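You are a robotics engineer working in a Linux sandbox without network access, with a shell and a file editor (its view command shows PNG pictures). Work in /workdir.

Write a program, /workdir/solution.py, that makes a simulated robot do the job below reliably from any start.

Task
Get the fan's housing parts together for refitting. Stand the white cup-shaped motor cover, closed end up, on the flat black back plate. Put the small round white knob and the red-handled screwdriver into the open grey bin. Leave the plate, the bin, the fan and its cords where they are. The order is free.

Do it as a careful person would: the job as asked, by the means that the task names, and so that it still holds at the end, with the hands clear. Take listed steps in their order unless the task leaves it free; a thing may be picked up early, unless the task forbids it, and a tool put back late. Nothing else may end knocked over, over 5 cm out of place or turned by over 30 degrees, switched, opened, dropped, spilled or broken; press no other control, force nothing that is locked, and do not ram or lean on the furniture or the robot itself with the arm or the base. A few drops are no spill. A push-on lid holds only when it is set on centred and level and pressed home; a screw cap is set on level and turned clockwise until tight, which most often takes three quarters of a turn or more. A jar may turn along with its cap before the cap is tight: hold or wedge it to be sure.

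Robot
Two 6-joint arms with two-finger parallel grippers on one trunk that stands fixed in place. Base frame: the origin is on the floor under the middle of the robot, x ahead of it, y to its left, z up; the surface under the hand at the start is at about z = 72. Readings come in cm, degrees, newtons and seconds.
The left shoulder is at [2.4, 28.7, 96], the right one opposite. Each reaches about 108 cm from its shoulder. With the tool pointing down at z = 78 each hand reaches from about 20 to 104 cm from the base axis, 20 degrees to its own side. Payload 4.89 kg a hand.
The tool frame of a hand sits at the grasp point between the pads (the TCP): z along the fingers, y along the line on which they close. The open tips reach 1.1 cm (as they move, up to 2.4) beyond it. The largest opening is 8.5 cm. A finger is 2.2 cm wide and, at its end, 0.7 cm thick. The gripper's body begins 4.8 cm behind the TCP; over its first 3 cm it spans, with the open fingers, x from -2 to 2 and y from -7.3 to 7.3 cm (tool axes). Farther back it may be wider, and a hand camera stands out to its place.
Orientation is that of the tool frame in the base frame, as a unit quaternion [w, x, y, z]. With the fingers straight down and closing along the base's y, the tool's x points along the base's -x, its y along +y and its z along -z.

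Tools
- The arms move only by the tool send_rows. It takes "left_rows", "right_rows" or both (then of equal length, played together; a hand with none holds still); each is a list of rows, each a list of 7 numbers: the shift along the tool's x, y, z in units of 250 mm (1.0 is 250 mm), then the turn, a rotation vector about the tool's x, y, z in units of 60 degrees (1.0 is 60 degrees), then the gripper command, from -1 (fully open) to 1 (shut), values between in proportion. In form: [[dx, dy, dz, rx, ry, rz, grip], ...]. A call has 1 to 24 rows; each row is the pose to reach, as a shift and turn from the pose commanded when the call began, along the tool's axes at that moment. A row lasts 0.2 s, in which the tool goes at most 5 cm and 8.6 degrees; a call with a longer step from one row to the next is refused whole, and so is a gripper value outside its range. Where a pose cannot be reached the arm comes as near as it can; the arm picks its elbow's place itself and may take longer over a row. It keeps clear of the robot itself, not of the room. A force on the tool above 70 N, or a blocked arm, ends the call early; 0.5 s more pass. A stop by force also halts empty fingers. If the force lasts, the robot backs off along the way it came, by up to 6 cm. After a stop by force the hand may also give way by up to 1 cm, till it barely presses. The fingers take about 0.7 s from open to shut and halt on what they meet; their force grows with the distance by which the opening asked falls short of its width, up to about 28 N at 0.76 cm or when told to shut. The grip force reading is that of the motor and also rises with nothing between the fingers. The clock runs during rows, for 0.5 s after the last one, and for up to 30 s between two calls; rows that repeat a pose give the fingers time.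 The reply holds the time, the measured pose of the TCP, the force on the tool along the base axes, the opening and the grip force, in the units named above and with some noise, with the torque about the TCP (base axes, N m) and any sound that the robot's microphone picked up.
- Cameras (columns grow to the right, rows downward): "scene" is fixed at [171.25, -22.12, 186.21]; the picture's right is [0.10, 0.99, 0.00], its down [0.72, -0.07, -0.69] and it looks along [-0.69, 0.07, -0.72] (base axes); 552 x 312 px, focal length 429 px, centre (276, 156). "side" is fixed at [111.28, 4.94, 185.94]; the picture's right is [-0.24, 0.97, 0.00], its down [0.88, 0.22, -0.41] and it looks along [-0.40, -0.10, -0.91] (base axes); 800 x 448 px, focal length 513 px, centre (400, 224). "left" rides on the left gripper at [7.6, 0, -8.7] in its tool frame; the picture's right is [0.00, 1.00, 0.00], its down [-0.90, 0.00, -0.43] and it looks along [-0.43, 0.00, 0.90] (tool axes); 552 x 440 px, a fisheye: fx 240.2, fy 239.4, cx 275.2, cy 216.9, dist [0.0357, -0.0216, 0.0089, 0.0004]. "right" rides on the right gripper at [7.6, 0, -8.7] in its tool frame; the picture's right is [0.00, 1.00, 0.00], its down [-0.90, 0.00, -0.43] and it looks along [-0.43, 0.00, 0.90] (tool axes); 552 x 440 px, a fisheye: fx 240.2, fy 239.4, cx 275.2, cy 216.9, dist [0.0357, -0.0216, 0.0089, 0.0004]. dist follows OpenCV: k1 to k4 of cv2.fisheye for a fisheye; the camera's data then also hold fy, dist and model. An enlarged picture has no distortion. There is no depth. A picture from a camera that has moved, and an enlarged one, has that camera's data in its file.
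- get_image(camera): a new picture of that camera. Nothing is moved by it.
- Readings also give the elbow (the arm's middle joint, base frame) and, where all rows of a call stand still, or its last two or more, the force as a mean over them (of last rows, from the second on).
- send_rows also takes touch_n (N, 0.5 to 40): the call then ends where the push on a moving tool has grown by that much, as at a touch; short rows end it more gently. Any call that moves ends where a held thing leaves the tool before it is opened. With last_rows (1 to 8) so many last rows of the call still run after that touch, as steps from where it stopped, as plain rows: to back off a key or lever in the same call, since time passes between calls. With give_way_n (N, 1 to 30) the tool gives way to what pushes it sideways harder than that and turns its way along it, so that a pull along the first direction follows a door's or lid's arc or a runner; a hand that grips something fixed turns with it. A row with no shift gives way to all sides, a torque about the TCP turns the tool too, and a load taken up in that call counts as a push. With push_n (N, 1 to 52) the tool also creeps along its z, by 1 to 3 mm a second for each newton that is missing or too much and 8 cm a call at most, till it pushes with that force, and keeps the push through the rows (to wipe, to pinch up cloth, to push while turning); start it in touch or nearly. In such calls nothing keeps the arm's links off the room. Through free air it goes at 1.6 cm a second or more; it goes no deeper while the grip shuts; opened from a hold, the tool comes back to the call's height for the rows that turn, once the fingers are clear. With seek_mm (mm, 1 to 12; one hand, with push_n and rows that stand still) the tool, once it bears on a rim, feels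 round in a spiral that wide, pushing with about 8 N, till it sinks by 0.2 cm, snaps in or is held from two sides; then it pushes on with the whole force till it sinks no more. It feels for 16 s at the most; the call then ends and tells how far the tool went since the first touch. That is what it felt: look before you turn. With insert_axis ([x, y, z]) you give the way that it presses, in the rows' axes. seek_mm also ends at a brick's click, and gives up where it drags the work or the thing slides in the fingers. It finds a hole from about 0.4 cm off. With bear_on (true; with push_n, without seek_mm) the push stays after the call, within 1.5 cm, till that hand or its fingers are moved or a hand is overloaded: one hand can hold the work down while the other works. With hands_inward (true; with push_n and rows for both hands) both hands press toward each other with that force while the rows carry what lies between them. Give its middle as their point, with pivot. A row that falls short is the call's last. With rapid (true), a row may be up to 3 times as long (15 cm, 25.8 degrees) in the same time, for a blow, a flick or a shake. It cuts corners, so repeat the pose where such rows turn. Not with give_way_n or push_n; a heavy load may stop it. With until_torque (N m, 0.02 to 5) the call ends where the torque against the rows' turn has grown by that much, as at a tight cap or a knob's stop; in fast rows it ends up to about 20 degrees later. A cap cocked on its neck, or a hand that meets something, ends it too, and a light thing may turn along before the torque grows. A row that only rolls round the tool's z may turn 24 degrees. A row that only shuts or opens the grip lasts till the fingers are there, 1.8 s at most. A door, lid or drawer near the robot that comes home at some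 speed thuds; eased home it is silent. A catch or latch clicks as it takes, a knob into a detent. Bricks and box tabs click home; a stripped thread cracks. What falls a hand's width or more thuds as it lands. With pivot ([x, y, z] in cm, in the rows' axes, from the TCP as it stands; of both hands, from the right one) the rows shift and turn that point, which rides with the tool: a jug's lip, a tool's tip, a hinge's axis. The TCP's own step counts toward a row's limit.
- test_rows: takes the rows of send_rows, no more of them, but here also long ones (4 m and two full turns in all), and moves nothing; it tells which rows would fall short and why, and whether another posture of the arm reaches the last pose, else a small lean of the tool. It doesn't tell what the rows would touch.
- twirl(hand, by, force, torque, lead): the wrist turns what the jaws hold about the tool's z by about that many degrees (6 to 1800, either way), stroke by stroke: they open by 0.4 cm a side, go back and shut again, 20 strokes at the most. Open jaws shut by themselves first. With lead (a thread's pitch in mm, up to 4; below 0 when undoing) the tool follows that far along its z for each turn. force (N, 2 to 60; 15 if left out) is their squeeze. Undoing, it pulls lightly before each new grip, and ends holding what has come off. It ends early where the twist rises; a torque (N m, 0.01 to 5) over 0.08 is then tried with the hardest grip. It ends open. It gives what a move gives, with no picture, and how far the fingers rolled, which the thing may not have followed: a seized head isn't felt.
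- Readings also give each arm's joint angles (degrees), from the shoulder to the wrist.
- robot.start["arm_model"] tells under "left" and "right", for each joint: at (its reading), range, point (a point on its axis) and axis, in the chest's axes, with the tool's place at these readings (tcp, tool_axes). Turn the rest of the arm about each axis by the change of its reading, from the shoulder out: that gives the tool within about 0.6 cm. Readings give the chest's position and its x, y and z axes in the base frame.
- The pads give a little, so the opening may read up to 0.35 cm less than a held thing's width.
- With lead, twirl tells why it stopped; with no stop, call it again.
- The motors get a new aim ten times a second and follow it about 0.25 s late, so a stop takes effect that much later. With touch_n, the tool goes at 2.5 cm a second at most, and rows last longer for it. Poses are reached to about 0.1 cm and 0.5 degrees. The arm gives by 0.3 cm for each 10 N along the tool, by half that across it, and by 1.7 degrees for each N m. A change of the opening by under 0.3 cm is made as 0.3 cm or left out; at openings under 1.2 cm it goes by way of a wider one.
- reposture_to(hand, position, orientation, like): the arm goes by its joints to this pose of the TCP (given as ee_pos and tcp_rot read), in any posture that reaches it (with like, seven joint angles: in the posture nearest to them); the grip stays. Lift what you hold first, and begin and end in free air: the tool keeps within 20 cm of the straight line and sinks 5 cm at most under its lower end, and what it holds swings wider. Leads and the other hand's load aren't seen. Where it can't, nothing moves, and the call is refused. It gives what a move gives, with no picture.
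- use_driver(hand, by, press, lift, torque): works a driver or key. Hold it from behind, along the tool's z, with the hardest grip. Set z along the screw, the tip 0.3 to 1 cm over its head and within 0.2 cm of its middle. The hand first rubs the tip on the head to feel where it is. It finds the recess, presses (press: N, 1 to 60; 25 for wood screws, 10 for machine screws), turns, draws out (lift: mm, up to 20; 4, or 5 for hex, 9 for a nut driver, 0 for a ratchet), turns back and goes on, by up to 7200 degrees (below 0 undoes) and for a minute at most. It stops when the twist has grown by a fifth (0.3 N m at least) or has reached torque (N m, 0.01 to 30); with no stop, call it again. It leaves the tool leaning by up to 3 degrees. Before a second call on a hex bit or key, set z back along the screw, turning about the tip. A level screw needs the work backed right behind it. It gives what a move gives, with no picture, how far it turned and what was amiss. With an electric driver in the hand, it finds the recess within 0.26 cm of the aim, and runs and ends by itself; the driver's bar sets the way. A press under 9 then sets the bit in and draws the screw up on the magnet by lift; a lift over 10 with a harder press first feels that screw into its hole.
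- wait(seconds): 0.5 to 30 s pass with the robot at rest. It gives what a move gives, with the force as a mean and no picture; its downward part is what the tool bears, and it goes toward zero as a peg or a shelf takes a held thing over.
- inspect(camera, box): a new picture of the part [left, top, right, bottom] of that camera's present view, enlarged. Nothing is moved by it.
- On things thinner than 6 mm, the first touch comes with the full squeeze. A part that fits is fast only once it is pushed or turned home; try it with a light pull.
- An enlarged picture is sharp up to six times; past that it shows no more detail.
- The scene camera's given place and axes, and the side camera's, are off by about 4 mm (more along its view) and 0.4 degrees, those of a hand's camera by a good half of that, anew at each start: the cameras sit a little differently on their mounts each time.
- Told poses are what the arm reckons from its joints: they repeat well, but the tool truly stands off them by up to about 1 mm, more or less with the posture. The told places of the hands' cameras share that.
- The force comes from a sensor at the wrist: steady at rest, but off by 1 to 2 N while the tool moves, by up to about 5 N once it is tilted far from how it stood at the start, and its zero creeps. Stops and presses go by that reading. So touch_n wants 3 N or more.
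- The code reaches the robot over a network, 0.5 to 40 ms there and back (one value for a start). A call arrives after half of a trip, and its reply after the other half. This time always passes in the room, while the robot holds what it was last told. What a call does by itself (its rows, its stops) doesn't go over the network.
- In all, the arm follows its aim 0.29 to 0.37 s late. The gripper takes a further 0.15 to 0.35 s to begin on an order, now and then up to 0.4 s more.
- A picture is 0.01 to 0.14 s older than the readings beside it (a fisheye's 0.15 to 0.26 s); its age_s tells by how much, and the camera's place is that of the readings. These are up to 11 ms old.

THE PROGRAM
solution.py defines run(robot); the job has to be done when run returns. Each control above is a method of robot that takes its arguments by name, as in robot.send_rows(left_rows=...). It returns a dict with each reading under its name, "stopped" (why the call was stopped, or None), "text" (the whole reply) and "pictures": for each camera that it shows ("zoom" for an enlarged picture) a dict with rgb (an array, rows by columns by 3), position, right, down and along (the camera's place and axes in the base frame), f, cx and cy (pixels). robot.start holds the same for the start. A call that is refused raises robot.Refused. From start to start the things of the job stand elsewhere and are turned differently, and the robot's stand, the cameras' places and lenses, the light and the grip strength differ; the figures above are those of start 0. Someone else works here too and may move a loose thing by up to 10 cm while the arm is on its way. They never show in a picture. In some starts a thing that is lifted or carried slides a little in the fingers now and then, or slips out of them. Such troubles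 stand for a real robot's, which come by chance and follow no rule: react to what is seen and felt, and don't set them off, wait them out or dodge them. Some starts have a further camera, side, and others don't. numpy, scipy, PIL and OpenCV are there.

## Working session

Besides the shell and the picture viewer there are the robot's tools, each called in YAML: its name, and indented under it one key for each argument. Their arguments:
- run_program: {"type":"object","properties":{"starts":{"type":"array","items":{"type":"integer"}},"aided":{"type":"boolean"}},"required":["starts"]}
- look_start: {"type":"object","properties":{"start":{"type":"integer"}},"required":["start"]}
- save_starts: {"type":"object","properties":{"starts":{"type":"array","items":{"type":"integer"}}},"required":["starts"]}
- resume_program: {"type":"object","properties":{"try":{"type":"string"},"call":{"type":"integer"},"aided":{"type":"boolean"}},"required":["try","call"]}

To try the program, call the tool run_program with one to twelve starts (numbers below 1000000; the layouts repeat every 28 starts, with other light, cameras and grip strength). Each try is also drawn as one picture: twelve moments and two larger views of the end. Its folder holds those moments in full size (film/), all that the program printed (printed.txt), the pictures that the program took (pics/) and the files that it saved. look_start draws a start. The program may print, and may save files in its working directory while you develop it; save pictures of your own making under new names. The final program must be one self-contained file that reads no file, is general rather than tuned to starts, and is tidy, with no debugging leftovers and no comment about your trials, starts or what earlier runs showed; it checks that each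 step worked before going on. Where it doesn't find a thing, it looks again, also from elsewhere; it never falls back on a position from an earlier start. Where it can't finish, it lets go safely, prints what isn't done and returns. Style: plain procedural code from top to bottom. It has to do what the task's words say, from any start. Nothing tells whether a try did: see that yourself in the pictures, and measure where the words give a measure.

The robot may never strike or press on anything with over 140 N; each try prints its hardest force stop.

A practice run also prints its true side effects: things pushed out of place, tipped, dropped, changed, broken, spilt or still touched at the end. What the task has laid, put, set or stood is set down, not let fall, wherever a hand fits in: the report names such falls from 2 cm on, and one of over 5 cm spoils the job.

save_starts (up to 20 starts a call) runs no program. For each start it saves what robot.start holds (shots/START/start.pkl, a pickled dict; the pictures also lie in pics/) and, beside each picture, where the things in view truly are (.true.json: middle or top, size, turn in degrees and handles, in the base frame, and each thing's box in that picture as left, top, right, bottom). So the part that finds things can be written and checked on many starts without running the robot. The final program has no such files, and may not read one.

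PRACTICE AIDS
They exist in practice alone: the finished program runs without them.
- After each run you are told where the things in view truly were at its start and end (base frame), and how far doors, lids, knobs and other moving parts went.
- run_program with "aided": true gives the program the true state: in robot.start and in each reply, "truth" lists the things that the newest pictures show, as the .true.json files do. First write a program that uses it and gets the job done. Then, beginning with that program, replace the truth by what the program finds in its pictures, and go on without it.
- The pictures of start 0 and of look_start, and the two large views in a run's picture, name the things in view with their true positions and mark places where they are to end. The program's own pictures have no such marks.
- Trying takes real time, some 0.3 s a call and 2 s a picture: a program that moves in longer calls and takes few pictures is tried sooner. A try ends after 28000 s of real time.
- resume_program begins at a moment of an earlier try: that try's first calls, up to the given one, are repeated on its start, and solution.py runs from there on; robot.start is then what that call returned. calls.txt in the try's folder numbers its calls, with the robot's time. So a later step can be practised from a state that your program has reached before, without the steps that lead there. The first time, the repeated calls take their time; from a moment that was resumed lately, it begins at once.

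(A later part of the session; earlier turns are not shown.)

```bash
cd /workdir && ls -la . src dev runs && cat src/a_head.py src/b_see.py
```

```text
.:
total 40
drwxr-xr-x  8 agent agent 4096 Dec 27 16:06 .
drwxr-xr-x 22 root  root  4096 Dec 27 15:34 ..
drwxr-xr-x  2 agent agent 4096 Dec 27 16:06 dev
drwxr-xr-x  2 agent agent 4096 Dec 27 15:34 pics
drwxr-xr-x 14 agent agent 4096 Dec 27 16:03 runs
drwxr-xr-x 30 agent agent 4096 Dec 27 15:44 shots
-rw-r--r--  1 agent agent 7036 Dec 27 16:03 solution.py
drwxr-xr-x  2 agent agent 4096 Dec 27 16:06 src
drwxr-xr-x  3 agent agent 4096 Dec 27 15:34 start0

dev:
total 45892
drwxr-xr-x 2 agent agent    4096 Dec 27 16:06 .
drwxr-xr-x 8 agent agent    4096 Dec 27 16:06 ..
-rw-r--r-- 1 agent agent     553 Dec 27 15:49 dump.py
-rw-r--r-- 1 agent agent    1731 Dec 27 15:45 e1.py
-rw-r--r-- 1 agent agent    1732 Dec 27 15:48 e2.py
-rw-r--r-- 1 agent agent    1920 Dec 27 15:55 e3.py
-rw-r--r-- 1 agent agent    2716 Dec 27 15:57 e4.py
-rw-r--r-- 1 agent agent    1595 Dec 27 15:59 e5.py
-rw-r--r-- 1 agent agent    1995 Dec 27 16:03 e6.py
-rw-r--r-- 1 agent agent    2484 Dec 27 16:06 ev.py
-rw-r--r-- 1 agent agent    5041 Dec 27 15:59 lib0.py
-rw-r--r-- 1 agent agent     526 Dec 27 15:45 list.py
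-rw-r--r-- 1 agent agent 3168939 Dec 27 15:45 m_left_0.png
-rw-r--r-- 1 agent agent 3167924 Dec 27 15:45 m_left_1.png
-rw-r--r-- 1 agent agent 3132515 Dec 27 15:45 m_left_2.png
-rw-r--r-- 1 agent agent  396422 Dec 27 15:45 m_left_3.png
-rw-r--r-- 1 agent agent 3004117 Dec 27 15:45 m_right_0.png
-rw-r--r-- 1 agent agent 3197098 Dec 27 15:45 m_right_1.png
-rw-r--r-- 1 agent agent 3071116 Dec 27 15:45 m_right_2.png
-rw-r--r-- 1 agent agent  344147 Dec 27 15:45 m_right_3.png
-rw-r--r-- 1 agent agent 3623274 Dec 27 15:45 m_scene_0.png
-rw-r--r-- 1 agent agent 3558690 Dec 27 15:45 m_scene_1.png
-rw-r--r-- 1 agent agent 1184773 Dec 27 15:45 m_scene_2.png
-rw-r--r-- 1 agent agent 3530464 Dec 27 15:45 m_side_0.png
-rw-r--r-- 1 agent agent 3540066 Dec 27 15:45 m_side_1.png
-rw-r--r-- 1 agent agent 3353943 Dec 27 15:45 m_side_2.png
-rw-r--r-- 1 agent agent 3400788 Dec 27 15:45 m_side_3.png
-rw-r--r-- 1 agent agent 2182509 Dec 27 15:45 m_side_4.png
-rw-r--r-- 1 agent agent    2604 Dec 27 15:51 meas.py
-rw-r--r-- 1 agent agent    1429 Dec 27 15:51 meas2.py
-rw-r--r-- 1 agent agent     539 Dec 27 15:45 mont.py
-rw-r--r-- 1 agent agent    1645 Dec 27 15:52 ortho.py
-rw-r--r-- 1 agent agent 3033122 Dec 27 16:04 t.png
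-rw-r--r-- 1 agent agent     580 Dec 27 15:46 tile.py

runs:
total 56
drwxr-xr-x 14 agent agent 4096 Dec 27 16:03 .
drwxr-xr-x  8 agent agent 4096 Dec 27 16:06 ..
drwxr-xr-x  4 agent agent 4096 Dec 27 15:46 003_start0
drwxr-xr-x  4 agent agent 4096 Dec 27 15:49 004_start0
drwxr-xr-x  4 agent agent 4096 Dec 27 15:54 005_start0
drwxr-xr-x  4 agent agent 4096 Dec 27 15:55 006_start0
drwxr-xr-x  4 agent agent 4096 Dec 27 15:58 007_start15
drwxr-xr-x  4 agent agent 4096 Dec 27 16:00 008_start15
drwxr-xr-x  4 agent agent 4096 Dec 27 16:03 010_start31
drwxr-xr-x  4 agent agent 4096 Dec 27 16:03 010_start32
drwxr-xr-x  4 agent agent 4096 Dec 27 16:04 010_start35
drwxr-xr-x  4 agent agent 4096 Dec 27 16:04 010_start36
drwxr-xr-x  4 agent agent 4096 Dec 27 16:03 010_start37
drwxr-xr-x  4 agent agent 4096 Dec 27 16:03 010_start38

src:
total 28
drwxr-xr-x 2 agent agent  4096 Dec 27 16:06 .
drwxr-xr-x 8 agent agent  4096 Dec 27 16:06 ..
-rw-r--r-- 1 agent agent  1344 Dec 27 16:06 a_head.py
-rw-r--r-- 1 agent agent 12442 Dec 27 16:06 b_see.py
"""Stand the motor cover on the back plate; put the knob and the screwdriver into the bin.

The right hand carries the screwdriver and the knob.  The cover is wider than the jaws open,
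so the left hand slides it up to the plate and both hands lift it between their open fingers.
Things are found by matching their outlines in the hand cameras' pictures.
Lengths are in cm, angles in degrees, forces in N, all in the base frame.
"""
import math

import cv2
import numpy as np
from scipy.spatial.transform import Rotation

TABLE = 72.0
UP = np.array([0.0, 0.0, 1.0])
FINGERS_DOWN = np.diag([-1.0, 1.0, -1.0])
FULL_OPENING = 8.5


# ---------------------------------------------------------------- geometry

def turn(axis, angle):
    return Rotation.from_rotvec(np.asarray(axis, float) * angle, degrees=True).as_matrix()


def heading(angle):
    angle = np.radians(angle)
    return np.stack([np.cos(angle), np.sin(angle), np.zeros_like(angle)], -1)


def bearing(vector):
    return math.degrees(math.atan2(vector[1], vector[0]))


def wrap(angle):
    return (angle + 180.0) % 360.0 - 180.0


def at_height(place, z):
    return np.array([place[0], place[1], z], float)


def apart(a, b):
    return math.hypot(a[0] - b[0], a[1] - b[1])


def normalised(vectors):
    return vectors / (np.linalg.norm(vectors, axis=-1, keepdims=True) + 1e-9)


# ---------------------------------------------------------------- pictures

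def bend(view, angle):
    k = view["dist"]
    square = angle * angle
    return angle * (1 + square * (k[0] + square * (k[1] + square * (k[2] + square * k[3]))))


def project(view, points):
    """Pixel columns and rows of points in space."""
    axes = np.stack([view["right"], view["down"], view["along"]], 1)
    x, y, z = np.moveaxis((points - view["position"]) @ axes, -1, 0)
    if view.get("model") == "fisheye":
        radius = np.hypot(x, y) + 1e-9
        scale = bend(view, np.arctan2(radius, z)) / radius
    else:
        scale = 1.0 / np.maximum(z, 0.1)
    return view["cx"] + view["f"] * x * scale, view["cy"] + view.get("fy", view["f"]) * y * scale


def pixel_rays(view):
    """The direction in space of every pixel."""
    rows, columns = np.indices(view["rgb"].shape[:2])
    x = (columns - view["cx"]) / view["f"]
    y = (rows - view["cy"]) / view.get("fy", view["f"])
    z = np.ones_like(x)
    if view.get("model") == "fisheye":
        radius = np.hypot(x, y) + 1e-9
        angles = np.linspace(0.0, 1.8, 200)
        z = radius / np.tan(np.interp(radius, bend(view, angles), angles))
    axes = np.stack([view["right"], view["down"], view["along"]])
    return normalised(np.stack([x, y, z], -1) @ axes)


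def make_view(picture, tcp, axes, opening):
    """A hand camera's picture with the mask of its free pixels and its colour classes."""
    view = dict(picture, edges={})
    view["rays"] = pixel_rays(view)
    eye = axes.T @ (view["position"] - tcp)
    rays = view["rays"] @ axes
    free = view["rays"] @ view["along"] > 0.44
    for face in (1.3, 0.0, -1.3):
        depth = (face - eye[0]) / np.minimum(rays[..., 0], -1e-3)
        side = np.abs(eye[1] + depth * rays[..., 1]) - opening / 2
        ahead = eye[2] + depth * rays[..., 2] - fingertip_reach(opening)
        finger = (ahead < 0.4) & (side > -0.4 + 0.4 * np.minimum(ahead + 3.5, 0)) & (side < 1.2 - 0.5 * ahead)
        free &= ~(finger | ((ahead < -5.0) & (side < 6.0)))
    view["free"] = free.astype(np.float32)
    colour = cv2.GaussianBlur(view["rgb"].astype(np.float32), (0, 0), 1.2)
    grey = colour.mean(2)
    red, green, blue = np.moveaxis(colour / colour[free & (grey >= np.percentile(grey[free], 70))].mean(0), -1, 0)
    tone = (red + green + blue) / 3
    view["red"] = (red > 1.9 * np.maximum(green, blue) + 0.03).astype(np.float32)
    view["black"] = (tone < 0.27).astype(np.float32) * (1 - view["red"])
    view["grey"] = ((tone > 0.12) & (tone < 0.85) & (red < 1.25 * blue)).astype(np.float32)
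    view["white"] = ((tone > 0.33) & (red < 1.7 * blue)).astype(np.float32)
    return view


def fingertip_reach(opening):
    """How far the tips stand out beyond the TCP."""
    return float(np.interp(opening, [0.0, 3.1, 6.2, 8.5], [2.4, 2.15, 1.7, 1.1]))


def edge_field(view, blur):
    """Edge direction (as a doubled angle) times distinctness, so that faint edges count fully."""
    blur = max(1.0, round(blur * 2) / 2)
    if blur not in view["edges"]:
        red, green, blue = np.moveaxis(view["rgb"].astype(np.float32), -1, 0)
        xx = yy = xy = 0.0
        for layer in (red + green + blue, red - green, red + green - 2 * blue):
            layer = cv2.GaussianBlur(layer, (0, 0), blur)
            gx, gy = cv2.Sobel(layer, -1, 1, 0), cv2.Sobel(layer, -1, 0, 1)
            noise = np.percentile((gx * gx + gy * gy)[view["free"] > 0], 40) + 4.0 / blur ** 2
            xx, yy, xy = xx + gx * gx / noise, yy + gy * gy / noise, xy + gx * gy / noise
        size = 2 * round(blur) + 1
        strongest = cv2.dilate(xx + yy, np.ones((size, size), np.uint8)) + 12.0
        view["edges"][blur] = np.dstack([(xx - yy) / strongest, 2 * xy / strongest]) * view["free"][..., None]
    return view["edges"][blur]


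def sample(layer, columns, rows):
    return cv2.remap(layer, columns.astype(np.float32), rows.astype(np.float32), cv2.INTER_LINEAR)


# ---------------------------------------------------------------- shapes
# An outline is an array of rows (point, direction, thickness) in the thing's own frame, running
# counterclockwise seen from above.  Its silhouette lies that thickness outside each point.

def arc(x, radius, z, start, end, count, thickness=0.0):
    angles = start + (end - start) * (np.arange(count) + 0.5) / count
    return np.c_[radius * heading(angles) + [x, 0, z], heading(angles + 90), np.full(count, thickness)]


def line(start, end, count, thickness=0.0):
    points = np.linspace(start, end, 2 * count + 1)[1::2]
    return np.c_[points, np.tile(normalised(np.subtract(end, start, dtype=float)), (count, 1)), np.zeros(count) + thickness]


def patch(xs, ys, z):
    return np.array([[x, y, z] for x in xs for y in ys], float)


def plate_outline():
    wide, narrow, length = PLATE_WIDE, PLATE_NARROW, PLATE_LENGTH
    side = 90 + math.degrees(math.asin((wide - narrow) / length))
    a, b = wide * heading(side) + 0.4 * UP, narrow * heading(side) + [-length, 0, 0.4]
    return np.vstack([arc(0, wide, 0.4, -side, side, 20), line(a, b, 10),
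                      arc(-length, narrow, 0.4, side, 360 - side, 12), line(b * [1, -1, 1], a * [1, -1, 1], 10)])


def screwdriver_outline():
    profile = [(-5.1, 1.4), (-3.5, 1.58), (-1.0, 1.55), (1.0, 1.3), (3.0, 0.97), (4.4, 1.1)]
    parts = [arc(-5.0, 0.0, 0, 110, 250, 10, 0.9), line([5.2, -0.8, 0], [5.2, 0.8, 0], 4),
             line([6, 0, 0], [15, 0, -0.5], 6, 0.3), line([15, 0, -0.5], [6, 0, 0], 6, 0.3)]
    for (x0, r0), (x1, r1) in zip(profile, profile[1:]):
        radii = np.linspace(r0, r1, 7)[1::2]
        parts += [line([x0, 0, 0], [x1, 0, 0], 3, radii), line([x1, 0, 0], [x0, 0, 0], 3, radii[::-1])]
    return np.vstack(parts)


def bin_outline():
    x, y, z = BIN_HALF_LENGTH, BIN_HALF_WIDTH, BIN_HEIGHT
    return np.vstack([line([-x, -y, z], [x, -y, z], 16), line([x, -y, z], [x, y, z], 14),
                      line([x, y, z], [-x, y, z], 16), line([-x, y - 1, BIN_LIP], [-x, 1 - y, BIN_LIP], 10),
                      line([-x, y, z], [-x, y - 1, z], 3), line([-x, 1 - y, z], [-x, -y, z], 3)])


PLATE_WIDE, PLATE_NARROW, PLATE_LENGTH = 6.7, 4.6, 14.2
BIN_HALF_LENGTH, BIN_HALF_WIDTH, BIN_HEIGHT, BIN_LIP = 11.45, 7.3, 12.4, 6.7
COVER_HEIGHT, COVER_FOOT = 14.6, 6.3

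# A pose is (x, y, z, yaw, roll).  The origins: the foot of the knob, the cover and the bin, the
# middle of the plate's wide end, and the place on the screwdriver's handle where it is gripped.
KNOB = dict(name="knob", colour="white", z=TABLE, steps=[1, 1, 0, 0, 0], least=0.4,
            outline=arc(0, 2.75, 2.4, 0, 360, 48, 0.35), inside=patch([-1.4, 0, 1.4], [-1.4, 0, 1.4], 3.5))
COVER = dict(name="motor cover", colour="white", z=TABLE, steps=[1, 1, 0, 0, 0], least=0.35, wall=(5.25, 5.8),
             outline=arc(0, 4.1, 13.5, 0, 360, 64, 1.1), inside=patch([-2.8, 0, 2.8], [-2.8, 0, 2.8], COVER_HEIGHT))
PLATE = dict(name="back plate", colour="black", z=TABLE, steps=[1, 1, 0, 5, 0], least=0.4,
             outline=plate_outline(), inside=patch([-10, -7, -4, 0, 4], [-3.5, 0, 3.5], 0.6))
SCREWDRIVER = dict(name="screwdriver", colour="red", z=TABLE + 1.55, steps=[1, 1, 0, 8, 0], least=0.35,
                   outline=screwdriver_outline(), inside=patch([-4, -2, 0, 2, 4], [0], 0.4))
BIN = dict(name="bin", colour="grey", z=TABLE, steps=[1, 1, 0, 5, 4], least=0.35,
           outline=bin_outline(), inside=patch([-6, -2, 2, 6, 9], [-4, 0, 4], 8))


def placed(poses, points, shift=True):
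    """Points of a thing's own frame at each of the poses; a rolled bin rests on its low edge."""
    yaw, roll = np.radians(poses[:, 3:4]), np.radians(poses[:, 4:5])
    y = points[:, 1] * np.cos(roll) - points[:, 2] * np.sin(roll)
    z = points[:, 1] * np.sin(roll) + points[:, 2] * np.cos(roll)
    world = np.stack([points[:, 0] * np.cos(yaw) - y * np.sin(yaw), points[:, 0] * np.sin(yaw) + y * np.cos(yaw), z], -1)
    if shift:
        world += poses[:, None, :3] + 6.7 * np.abs(np.sin(roll))[..., None] * UP
    return world


def silhouette(shape, poses, eye):
    points = placed(poses, shape["outline"][:, :3])
    directions = placed(poses, shape["outline"][:, 3:6], shift=False)
    points += shape["outline"][:, 6:] * normalised(np.cross(directions, eye - points))
    if "wall" in shape:
        # Seen from the side, a cup's wall and foot take the place of the near part of its top edge.
        top, foot = shape["wall"]
        level = (eye - poses[:, :3]) * [1, 1, 0]
        distance = np.linalg.norm(level, axis=1)[:, None]
        facing = np.degrees(np.arctan2(level[:, 1:2], level[:, :1]))
        edge = top - (foot - top) * (eye[2] - poses[:, 2:3] - 13.5) / 13.0
        half = np.degrees(np.arccos(np.clip(edge / (distance + 1e-6), -1, 1)))
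        angles = np.degrees(np.arctan2(shape["outline"][:, 1], shape["outline"][:, 0]))
        share = wrap(angles - facing) / (half + 1e-6)
        near = (np.abs(share) < 1) & (distance > 9)
        on_wall = (np.abs(share) > 0.25)[..., None]
        height = (0.5 + 13.0 * np.clip((np.abs(share) - 0.25) / 0.75, 0, 1))[..., None]
        outward = heading(facing + half * np.clip(share / 0.25, -1, 1))
        wall = poses[:, None, :3] + (foot + (top - foot) * (height - 0.5) / 13.0) * outward + height * UP
        along = np.where(on_wall, UP + outward * (top - foot) / 13.0, np.cross(UP, outward))
        points, directions = np.where(near[..., None], wall, points), np.where(near[..., None], along, directions)
    return points, directions


def colour_match(shape, views, poses):
    points = placed(poses, shape["inside"])
    good = seen = 0.0
    for view in views:
        pixels = project(view, points)
        free = sample(view["free"], *pixels)
        good, seen = good + (sample(view[shape["colour"]], *pixels) * free).sum(1), seen + free.sum(1)
    return good / np.maximum(seen, 0.5 * len(shape["inside"]))


def match(shape, views, poses, slack):
    """How well the pictures show the shape at each pose, from 0 to 1, within about slack cm."""
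    good = seen = 0.0
    for view in views:
        points, directions = silhouette(shape, poses, view["position"])
        columns, rows = project(view, points)
        ahead = project(view, points + 0.05 * directions)
        doubled = 2 * np.arctan2(ahead[0] - columns, rows - ahead[1])
        distance = np.linalg.norm(np.median(points[:, 0], 0) - view["position"])
        field = sample(edge_field(view, slack * view["f"] / distance), columns, rows)
        good = good + (field[..., 0] * np.cos(doubled) + field[..., 1] * np.sin(doubled)).mean(1)
        seen = seen + sample(view["free"], columns, rows).mean(1)
    return good / np.maximum(seen, 0.7 * len(views)) * colour_match(shape, views, poses)


def refine(shape, views, pose, slack):
    """Climb from a pose to the best match near it."""
    choices = [[0, -step, step] if step else [0] for step in shape["steps"]]
    moves = np.stack(np.meshgrid(*choices, indexing="ij"), -1).reshape(-1, 5)
    for size in (slack, slack / 2, slack / 4):
        for _ in range(12):
            scores = match(shape, views, pose + size * moves, slack)
            pose = pose + size * moves[scores.argmax()]
            if scores.argmax() == 0:
                break
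    return pose, float(scores.max())


def search(shape, views, low, high, z=None, slack=0.15):
    """The best pose of the shape between two corners of the table, and how well it matches."""
    spacing = 1.0 if shape["steps"][3] else 0.5
    yaws = np.arange(0, 360, 1.2 * shape["steps"][3]) if shape["steps"][3] else [0]
    grid = [np.arange(low[0], high[0], spacing), np.arange(low[1], high[1], spacing), [z or shape["z"]], yaws, [0]]
    poses = np.stack(np.meshgrid(*grid, indexing="ij"), -1).reshape(-1, 5)
    colours = np.concatenate([colour_match(shape, views, part) for part in np.array_split(poses, 1 + len(poses) // 20000)])
    poses = poses[colours >= max(0.4, 0.75 * colours.max())]
    if not len(poses):
        return None, 0.0
    scores = np.concatenate([match(shape, views, part, 0.6 * spacing) for part in np.array_split(poses, 1 + len(poses) // 4000)])
    fits = []
    for _ in range(8):
        pose = poses[scores.argmax()]
        scores[(np.hypot(*(poses - pose)[:, :2].T) < 2.0) & (np.abs(wrap(poses[:, 3] - pose[3])) < 20)] = -1
        fits.append(refine(shape, views, refine(shape, views, pose, 0.35)[0], slack))
    return max(fits, key=lambda fit: fit[1])
```

```bash
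cd /workdir && cat dev/lib0.py dev/ev.py dev/e3.py dev/e4.py dev/e6.py dev/tile.py
```

```text
import numpy as np, cv2, pickle, math
from scipy.spatial.transform import Rotation as Rot

def q2R(q): return Rot.from_quat([q[1],q[2],q[3],q[0]]).as_matrix()
def R2q(R):
    x,y,z,w=Rot.from_matrix(R).as_quat(); return [w,x,y,z]
DOWN=np.array([[-1.,0,0],[0,1,0],[0,0,-1]])
def Rz(a): return Rot.from_euler('z',a,degrees=True).as_matrix()
def Ry(a): return Rot.from_euler('y',a,degrees=True).as_matrix()
def Rx(a): return Rot.from_euler('x',a,degrees=True).as_matrix()
S={}
def init(robot):
    S['robot']=robot; S['r']=robot.start; S['grip']={'left':-1.,'right':-1.}
def pose(h): return np.array(S['r'][h+'_ee_pos'],float), q2R(S['r'][h+'_tcp_rot'])
def move(h,p,R=None,grip=None,step=4.0,turn=8.0,hold=0,**kw):
    robot=S['robot']
    if grip is not None: S['grip'][h]=grip
    while True:
        p0,R0=pose(h)
        R1=R0 if R is None else R
        d=R0.T@(np.array(p,float)-p0); rv=Rot.from_matrix(R0.T@R1).as_rotvec(degrees=True)
        n=max(1,math.ceil(np.linalg.norm(d)/step),math.ceil(np.linalg.norm(rv)/turn))
        rows=[[*(d*k/n/25),*(rv*k/n/60),S['grip'][h]] for k in range(1,min(n,24)+1)]
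        rows+= [rows[-1]]*min(hold,24-len(rows))
        rows=[[float(v) for v in r] for r in rows]
        S['r']=robot.send_rows(**{h+'_rows':rows},**kw)
        if n<=24 or S['r']['stopped']: break
    return S['r']
def show(h,tag=''):
    r=S['r']; print(tag,r['time'],r[h+'_ee_pos'],r[h+'_tcp_rot'],'F',r[h+'_contact_force'],'T',r[h+'_torque'],'w',r[h+'_gripper_width'],r[h+'_gripper_force'],r[h+'_joint angles'],r['stopped'])
def truth(name):
    t=S['r'].get('truth') or S['robot'].start['truth']
    if isinstance(t,dict): t=t['things']
    for x in t:
        if x['name']==name: return x
def project(c,P):
    d=np.asarray(P,float)-c['position']; x=d@c['right']; y=d@c['down']; z=d@c['along']
    if c.get('model')=='fisheye':
        r=np.hypot(x,y)+1e-9; t=np.arctan2(r,z); k=c['dist']
        td=t*(1+k[0]*t**2+k[1]*t**4+k[2]*t**6+k[3]*t**8)
        return np.stack([c['cx']+c['f']*td*x/r,c['cy']+c['fy']*td*y/r],-1)
    return np.stack([c['cx']+c['f']*x/z,c['cy']+c.get('fy',c['f'])*y/z],-1)
SHOTS={}
def snap(name,cam,P=None,rad=10):
    robot=S['robot']
    c=robot.get_image(camera=cam)['pictures'][cam]
    SHOTS[name]=c
    if P is not None:
        u,v=project(c,P); s=c['f']*rad/np.linalg.norm(np.array(P)-c['position'])
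        H,W=c['rgb'].shape[:2]
        z=robot.inspect(camera=cam,box=[int(max(0,u-s)),int(max(0,v-s)),int(min(W,u+s)),int(min(H,v+s))])['pictures']['zoom']
        SHOTS[name+'z']=z
    pickle.dump(SHOTS,open('shots.pkl','wb'))
def aim(h,campos,target,up):
    a=np.array(target,float)-campos; a/=np.linalg.norm(a)
    r=np.cross(a,up); r/=np.linalg.norm(r); d=np.cross(a,r)
    Ct=np.array([[0,1,0],[-.903,0,-.43],[-.43,0,.903]]).T
    R=Rot.from_matrix(np.c_[r,d,a]@Ct.T).as_matrix()
    return np.array(campos)-R@np.array([7.6,0,-8.7]),R
def frame(az,tilt,cam_out=True):
    """tool leaning by tilt toward azimuth az (its back end is there); camera on that side if cam_out"""
    R=Rz(az+180)@Ry(-tilt)@DOWN
    return R if cam_out else R@Rz(180)
def move2(tg,step=4.0,turn=8.0,hold=0,**kw):
    robot=S['robot']
    while True:
        D={}
        for h,(p,R) in tg.items():
            p0,R0=pose(h); D[h]=(R0.T@(np.array(p,float)-p0),Rot.from_matrix(R0.T@R).as_rotvec(degrees=True))
        n=max([1]+[math.ceil(max(np.linalg.norm(d)/step,np.linalg.norm(rv)/turn)) for d,rv in D.values()])
        a={}
        for h,(d,rv) in D.items():
            rows=[[*(d*k/n/25),*(rv*k/n/60),S['grip'][h]] for k in range(1,min(n,24)+1)]
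            rows+= [rows[-1]]*min(hold,24-len(rows)); a[h+'_rows']=np.array(rows).tolist()
        S['r']=robot.send_rows(**a,**kw)
        if n<=24 or S['r']['stopped']: break
    return S['r']
def shift(D,Rs,step=1.0,hold=0,**kw):
    n=max([1]+[math.ceil(np.linalg.norm(d)/step) for d in D.values()]); a={}
    for h,d in D.items():
        d=Rs[h].T@np.array(d,float)
        rows=[[*(d*k/n/25),0,0,0,S['grip'][h]] for k in range(1,n+1)]; rows+=[rows[-1]]*hold
        a[h+'_rows']=np.array(rows).tolist()
    S['r']=S['robot'].send_rows(**a,**kw); return S['r']
def both(tag):
    r=S['r']; print(tag,r['time'],'L',r['left_ee_pos'],r['left_contact_force'],r['left_torque'],r['left_gripper_width'],'R',r['right_ee_pos'],r['right_contact_force'],r['right_torque'],r['right_gripper_width'],r['stopped'])
def look(name,cam='scene'):
    r=S['robot'].get_image(camera=cam)
    for t in r.get('truth',[]):
        if t['name']==name: print('   truth',t['centre'],t.get('yaw'),t.get('tilt')); return t
def G(w): return 1-2*w/8.5
def unit(az): return np.array([np.cos(np.radians(az)),np.sin(np.radians(az)),0])
def fk(h,r=None):
    r=r or S['r']; m=S['robot'].start['arm_model'][h]; q=np.array(r[h+'_joint angles'])-m['at']
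    R=np.eye(3); t=np.zeros(3); P=[]
    for a,p,ax in zip(q,m['point'],m['axis']):
        P.append(R@p+t+[0,0,96]); 
        Q=Rot.from_rotvec(np.array(ax)*a,degrees=True).as_matrix(); t=R@(p-Q@p)+t; R=R@Q
    return np.array(P)
import pickle,glob,time,sys
exec(open('/workdir/src/a_head.py').read()); exec(open('/workdir/src/b_see.py').read())
np.set_printoptions(precision=2,suppress=True,linewidth=200)
def true_pose(shape,T):
    n={'knob':'speed knob','bin':'parts bin','screwdriver':'cross-head screwdriver'}.get(shape['name'],shape['name']); t=T[n]; c=np.array(t['centre']); yaw=t['yaw']-90
    if shape is PLATE: return np.r_[(c+6.05*heading(yaw))[:2],72,yaw,0]
    if shape is SCREWDRIVER: return np.r_[(c-5.0*heading(yaw))[:2],73.55,yaw,0]
    if shape is BIN: return np.r_[c[0],c[1]+0.39,72,yaw+180,3.6]
    return np.r_[c[:2],72,0,0]
def load(d):
    return {t:(c,T) for t,c,T in pickle.load(open(d+'/log.pkl','rb'))}
def V(L,t): c=L[t][0]; return make_view(c,*c['tool'])
def err(p,q):
    if p is None: return None
    e=p-q; e[3]=wrap(e[3]); return e[[0,1,3,4]]
def draw(view,shape,pose,im=None,col=(0,255,0)):
    if im is None:
        im=view['rgb'][...,::-1].copy(); im[view['free']==0]=im[view['free']==0]//2+np.array([60,0,0],np.uint8)
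    u,v=project(view,silhouette(shape,pose[None],view['position'])[0][0])
    for a,b in zip(u,v): cv2.circle(im,(int(round(a)),int(round(b))),1,col,-1)
    return im
def sheet(ims,cols,size=400,f='/workdir/dev/t.png'):
    o=[]
    for im in ims:
        k=size/max(im.shape[:2]); im=cv2.resize(im,None,fx=k,fy=k,interpolation=cv2.INTER_AREA); c=np.zeros((size,size,3),np.uint8); c[:im.shape[0],:im.shape[1]]=im; o.append(c)
    while len(o)%cols: o.append(o[0]*0)
    cv2.imwrite(f,np.vstack([np.hstack(o[i:i+cols]) for i in range(0,len(o),cols)]))
if __name__=='__main__':
    D=sorted(glob.glob('runs/010_*')); Ls=[load(d) for d in D]
    for shape,sets in ((BIN,['R1','bin','binz']),(SCREWDRIVER,['R2','sd17','sd8','sd8z']),(KNOB,['R1','knob20','knob9','knob9z']),(PLATE,['L1','plate','platez']),(COVER,['L1 L2','cover22','cover13','cover13z'])):
        for tags in sets:
            out=[]; t0=time.time()
            for L in Ls:
                vs=[V(L,t) for t in tags.split()]; q=true_pose(shape,L[tags.split()[0]][1])
                lo,hi=(q[:2]-12.2,q[:2]+12) if tags[0].islower() else (((35,-60),(110,10)) if tags[0]=='R' else ((33,-25),(88,68)))
                p,s=search(shape,vs,lo,hi); e=err(p,q); out.append(f'{s:.2f}['+' '.join(f'{x:.2f}' if i<2 else f'{x:.1f}' for i,x in enumerate(e) if shape['steps'][[0,1,3,4][i]])+']' if p is not None else 'none')
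            print(shape['name'][:5],tags,f'{(time.time()-t0)/len(Ls):.1f}s',*out)
def run(robot):
    init(robot)
    T={t['name']:t for t in robot.start['truth']}
    c=np.array(T['motor cover']['centre']); pl=np.array(T['back plate']['centre']); a=np.radians(T['back plate']['yaw']-90)
    goal=pl+6.1*np.array([np.cos(a),np.sin(a),0])
    Z=np.array([0,0,1.]); c[2]=83.5; goal[2]=83.5
    az=80; u=np.array([np.cos(np.radians(az)),np.sin(np.radians(az)),0])
    RL=frame(az,-12); 
    for dz in (18,15,12,9,7,7):
        move('left',c+u*5.5+Z*dz,RL); c=np.array(look('motor cover','left')['centre']); c[2]=83.5
    move('left',c+u*5.5,RL,step=2,touch_n=5); both('drag start'); look('motor cover','left')
    for i in range(2):
        shift({'left':-u*3},{'left':RL},step=0.7); both('drag'); look('motor cover','left')
    c=np.array(look('motor cover')['centre']); c[2]=83.5
    shift({'left':u*2},{'left':RL})
    Rs={'left':frame(az,15),'right':frame(az+180,40)}
    move2({'left':(c+u*6+Z*1,Rs['left']),'right':(c-u*8+Z*14,Rs['right'])}); both('hover')
    move2({'left':(c+u*5.5,Rs['left']),'right':(c-u*6.1,Rs['right'])},step=2,touch_n=5); both('down')
    for i in range(12):
        shift({'left':-u*0.3,'right':u*0.3},Rs,hold=2); both('close')
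        f=(np.array(S['r']['left_contact_force'])-S['r']['right_contact_force'])@u/2
        if abs(f)>8: break
    look('motor cover','left'); look('motor cover','right')
    shift({'left':Z*2.5,'right':Z*2.5},Rs,step=0.5,hold=3); both('lift'); look('motor cover')
    d=goal-c
    for i in range(3):
        shift({'left':d/3,'right':d/3},Rs,step=1,hold=2); both('carry'); look('motor cover')
    look('motor cover','left'); look('motor cover','right')
    for i in range(7):
        shift({'left':-Z*.3,'right':-Z*.3},Rs,hold=2); both('lower')
    look('motor cover')
    shift({'left':u*2,'right':-u*2},Rs,step=0.3); both('open'); look('motor cover')
    shift({'left':u*2+Z*12,'right':-u*2+Z*12},Rs,step=3); look('motor cover'); print(goal)
def G(w): return 1-2*w/8.5
def unit(az): return np.array([np.cos(np.radians(az)),np.sin(np.radians(az)),0])
def setgrip(h,g):
    S['grip'][h]=g; S['r']=S['robot'].send_rows(**{h+'_rows':[[0,0,0,0,0,0,g]]*3})
def all3():
    r=S['robot'].get_image(camera='scene'); r2=S['robot'].get_image(camera='right')
    T={t['name']:t for t in r['truth']+r2['truth']}
    print('     ',[(n[-5:],T[n]['centre'],T[n]['yaw'],T[n]['tilt']) for n in ('parts bin','speed knob','cross-head screwdriver') if n in T]); return T
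def sh(tag):
    r=S['r']; print(tag,r['time'],r['right_ee_pos'],r['right_contact_force'],r['right_torque'],r['right_gripper_width'],r['right_gripper_force'],r['stopped'])
def run(robot):
    init(robot); Z=np.array([0,0,1.]); h='right'
    T={t['name']:t for t in robot.start['truth']}
    b=np.array(T['parts bin']['centre']); B=Rz(1)@Rx(3.6); floor=b-B[:,2]*5.95
    R=frame(183,16)
    for dz in (16,7):
        s=np.array(T['cross-head screwdriver']['centre']); az=T['cross-head screwdriver']['yaw']-90; d=unit(az)
        g=s-4.9*d; g[2]=73.55; R=frame(az+180,16); tcp=g-R[:,2]*1.0
        if dz==16: move(h,[70,g[1]-3,102],R,grip=G(5.2))
        move(h,tcp-R[:,2]*dz,R); sh('hover'); T=all3()
    move(h,tcp,R,step=1.5,touch_n=5); sh('down'); move(h,tcp,R,hold=1); sh('down')
    setgrip(h,1); sh('shut'); T=all3()
    move(h,tcp-R[:,2]*4,R,step=1); sh('up'); T=all3()
    move(h,tcp-R[:,2]*20,R); sh('up'); T=all3()
    th=-19
    R2=B@frame(180+th,16); d=B@unit(th)
    tip=floor+B@np.array([10.5,-6.0,1.55]); g=tip-15.8*d; tcp=g-R2[:,2]*1.0
    move(h,tcp+B@[-1.5,0,18],R2); sh('over'); T=all3()
    move(h,tcp+B@[-1.5,0,7],R2,touch_n=4); sh('in'); T=all3()
    move(h,tcp+B@[0,0,7],R2,touch_n=4); sh('fwd'); T=all3()
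    for dz in (4,2,0.6,0.3,0,-0.3):
        move(h,tcp+B@[0,0,dz],R2,step=0.5,touch_n=4); sh(f'low {dz}'); T=all3()
        if S['r']['stopped']: break
    setgrip(h,G(4.2)); sh('open'); T=all3()
    move(h,pose(h)[0]+B@[0,0,16],R2,step=2); sh('out'); T=all3()
    for dz in (16,7):
        k=np.array(T['speed knob']['centre']); k[2]=75.2; R=frame(90,0)
        move(h,k+Z*dz,R,grip=-1); sh('hover'); T=all3()
    move(h,k,R,step=1.5,touch_n=5); sh('down'); T=all3()
    setgrip(h,1); sh('shut'); T=all3()
    move(h,k+Z*17,R,step=2); sh('up'); T=all3()
    R2=B@Ry(-6)@frame(90,0); tcp=floor+B@[1.5,2.3,3.2]
    move(h,tcp+B[:,2]*17,R2); sh('over'); T=all3()
    for dz in (6,2,0.6,0.3,0,-0.3,-0.6):
        move(h,tcp+B@[0,0,dz],R2,step=1,touch_n=4); sh(f'low {dz}'); T=all3()
        if S['r']['stopped']: break
    setgrip(h,G(7.6)); sh('open'); T=all3()
    move(h,pose(h)[0]+B@[0,0,16],R2,step=2); sh('out'); T=all3()
    move(h,b+[-5,0,22],DOWN); snap('end','right',b,14)
LOG=[]
def rec(tag,cam,P=None,rad=10):
    robot=S['robot']; r=robot.get_image(camera=cam); c=dict(r['pictures'][cam]); TT.update({t['name']:t for t in r['truth']})
    if cam in('left','right'): c['tool']=(*pose(cam),S['r'][cam+'_gripper_width'])
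    LOG.append((tag,c,dict(TT)))
    if P is not None:
        u,v=project(c,P); s=c['f']*rad/np.linalg.norm(np.array(P)-c['position']); H,W=c['rgb'].shape[:2]
        z=dict(robot.inspect(camera=cam,box=[int(max(0,u-s)),int(max(0,v-s)),int(min(W,u+s)),int(min(H,v+s))])['pictures']['zoom']); z['tool']=c.get('tool')
        LOG.append((tag+'z',z,dict(TT)))
TT={}
def at(n): return np.array(TT[n]['centre'])
def run(robot):
    init(robot); Z=np.array([0,0,1.]); LOG.clear(); TT.clear(); TT.update({t['name']:t for t in robot.start['truth']})
    move2({'right':([52,-26,112],DOWN),'left':([50,22,112],DOWN)},hold=1); rec('R1','right'); rec('L1','left'); rec('S1','scene')
    move2({'right':([68,-22,108],frame(180,12)),'left':([54,36,112],frame(180,5))},hold=1); rec('R2','right'); rec('L2','left')
    b=at('parts bin'); 
    move('right',[b[0]-1,b[1]+1,101],frame(180,-12),hold=1); rec('bin','right',b+Z*5,15)
    s=at('cross-head screwdriver'); g=s-4.9*unit(3); R=frame(183,16)
    move('right',[70,g[1]-3,102],R,grip=G(5.2))
    for dz in (17,8):
        s=at('cross-head screwdriver'); g=s-4.9*unit(3)
        move('right',g-R[:,2]*dz,R,hold=1); rec(f'sd{dz}','right',g if dz==8 else None,9)
    move('right',g-R[:,2]*22,R,grip=-1)
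    for dz in (20,9):
        k=at('speed knob'); move('right',k+Z*dz,frame(90,4),hold=1); rec(f'knob{dz}','right',k if dz==9 else None,7)
    move('right',k+Z*25,frame(90,4))
    p=at('back plate'); move('right',[p[0],p[1]-3,98],frame(180,-10),hold=1); rec('plate','right',p,16)
    move('right',[50,-25,108],DOWN)
    for dz in (22,13):
        c=at('motor cover'); move('left',c+[-1,-2,dz],frame(90,-25),hold=1); rec(f'cover{dz}','left',c if dz==13 else None,11)
    pickle.dump(LOG,open('log.pkl','wb'))
import sys,cv2,numpy as np
out=sys.argv[1]; cols=int(sys.argv[2]); fs=sys.argv[3:]
ims=[cv2.imread(f) for f in fs]
W,H=552,440
o=[]
for f,im in zip(fs,ims):
    s=min(W/im.shape[1],H/im.shape[0]); im=cv2.resize(im,None,fx=s,fy=s,interpolation=cv2.INTER_AREA) if s!=1 else im
    c=np.zeros((H,W,3),np.uint8); c[:im.shape[0],:im.shape[1]]=im[:H,:W]
    t=f.split('/'); cv2.putText(c,(t[1] if len(t)>2 else '')+' '+t[-1],(3,14),0,0.45,(0,255,255),1); o.append(c)
while len(o)%cols: o.append(o[0]*0)
cv2.imwrite(out,np.vstack([np.hstack(o[i:i+cols]) for i in range(0,len(o),cols)]))
```

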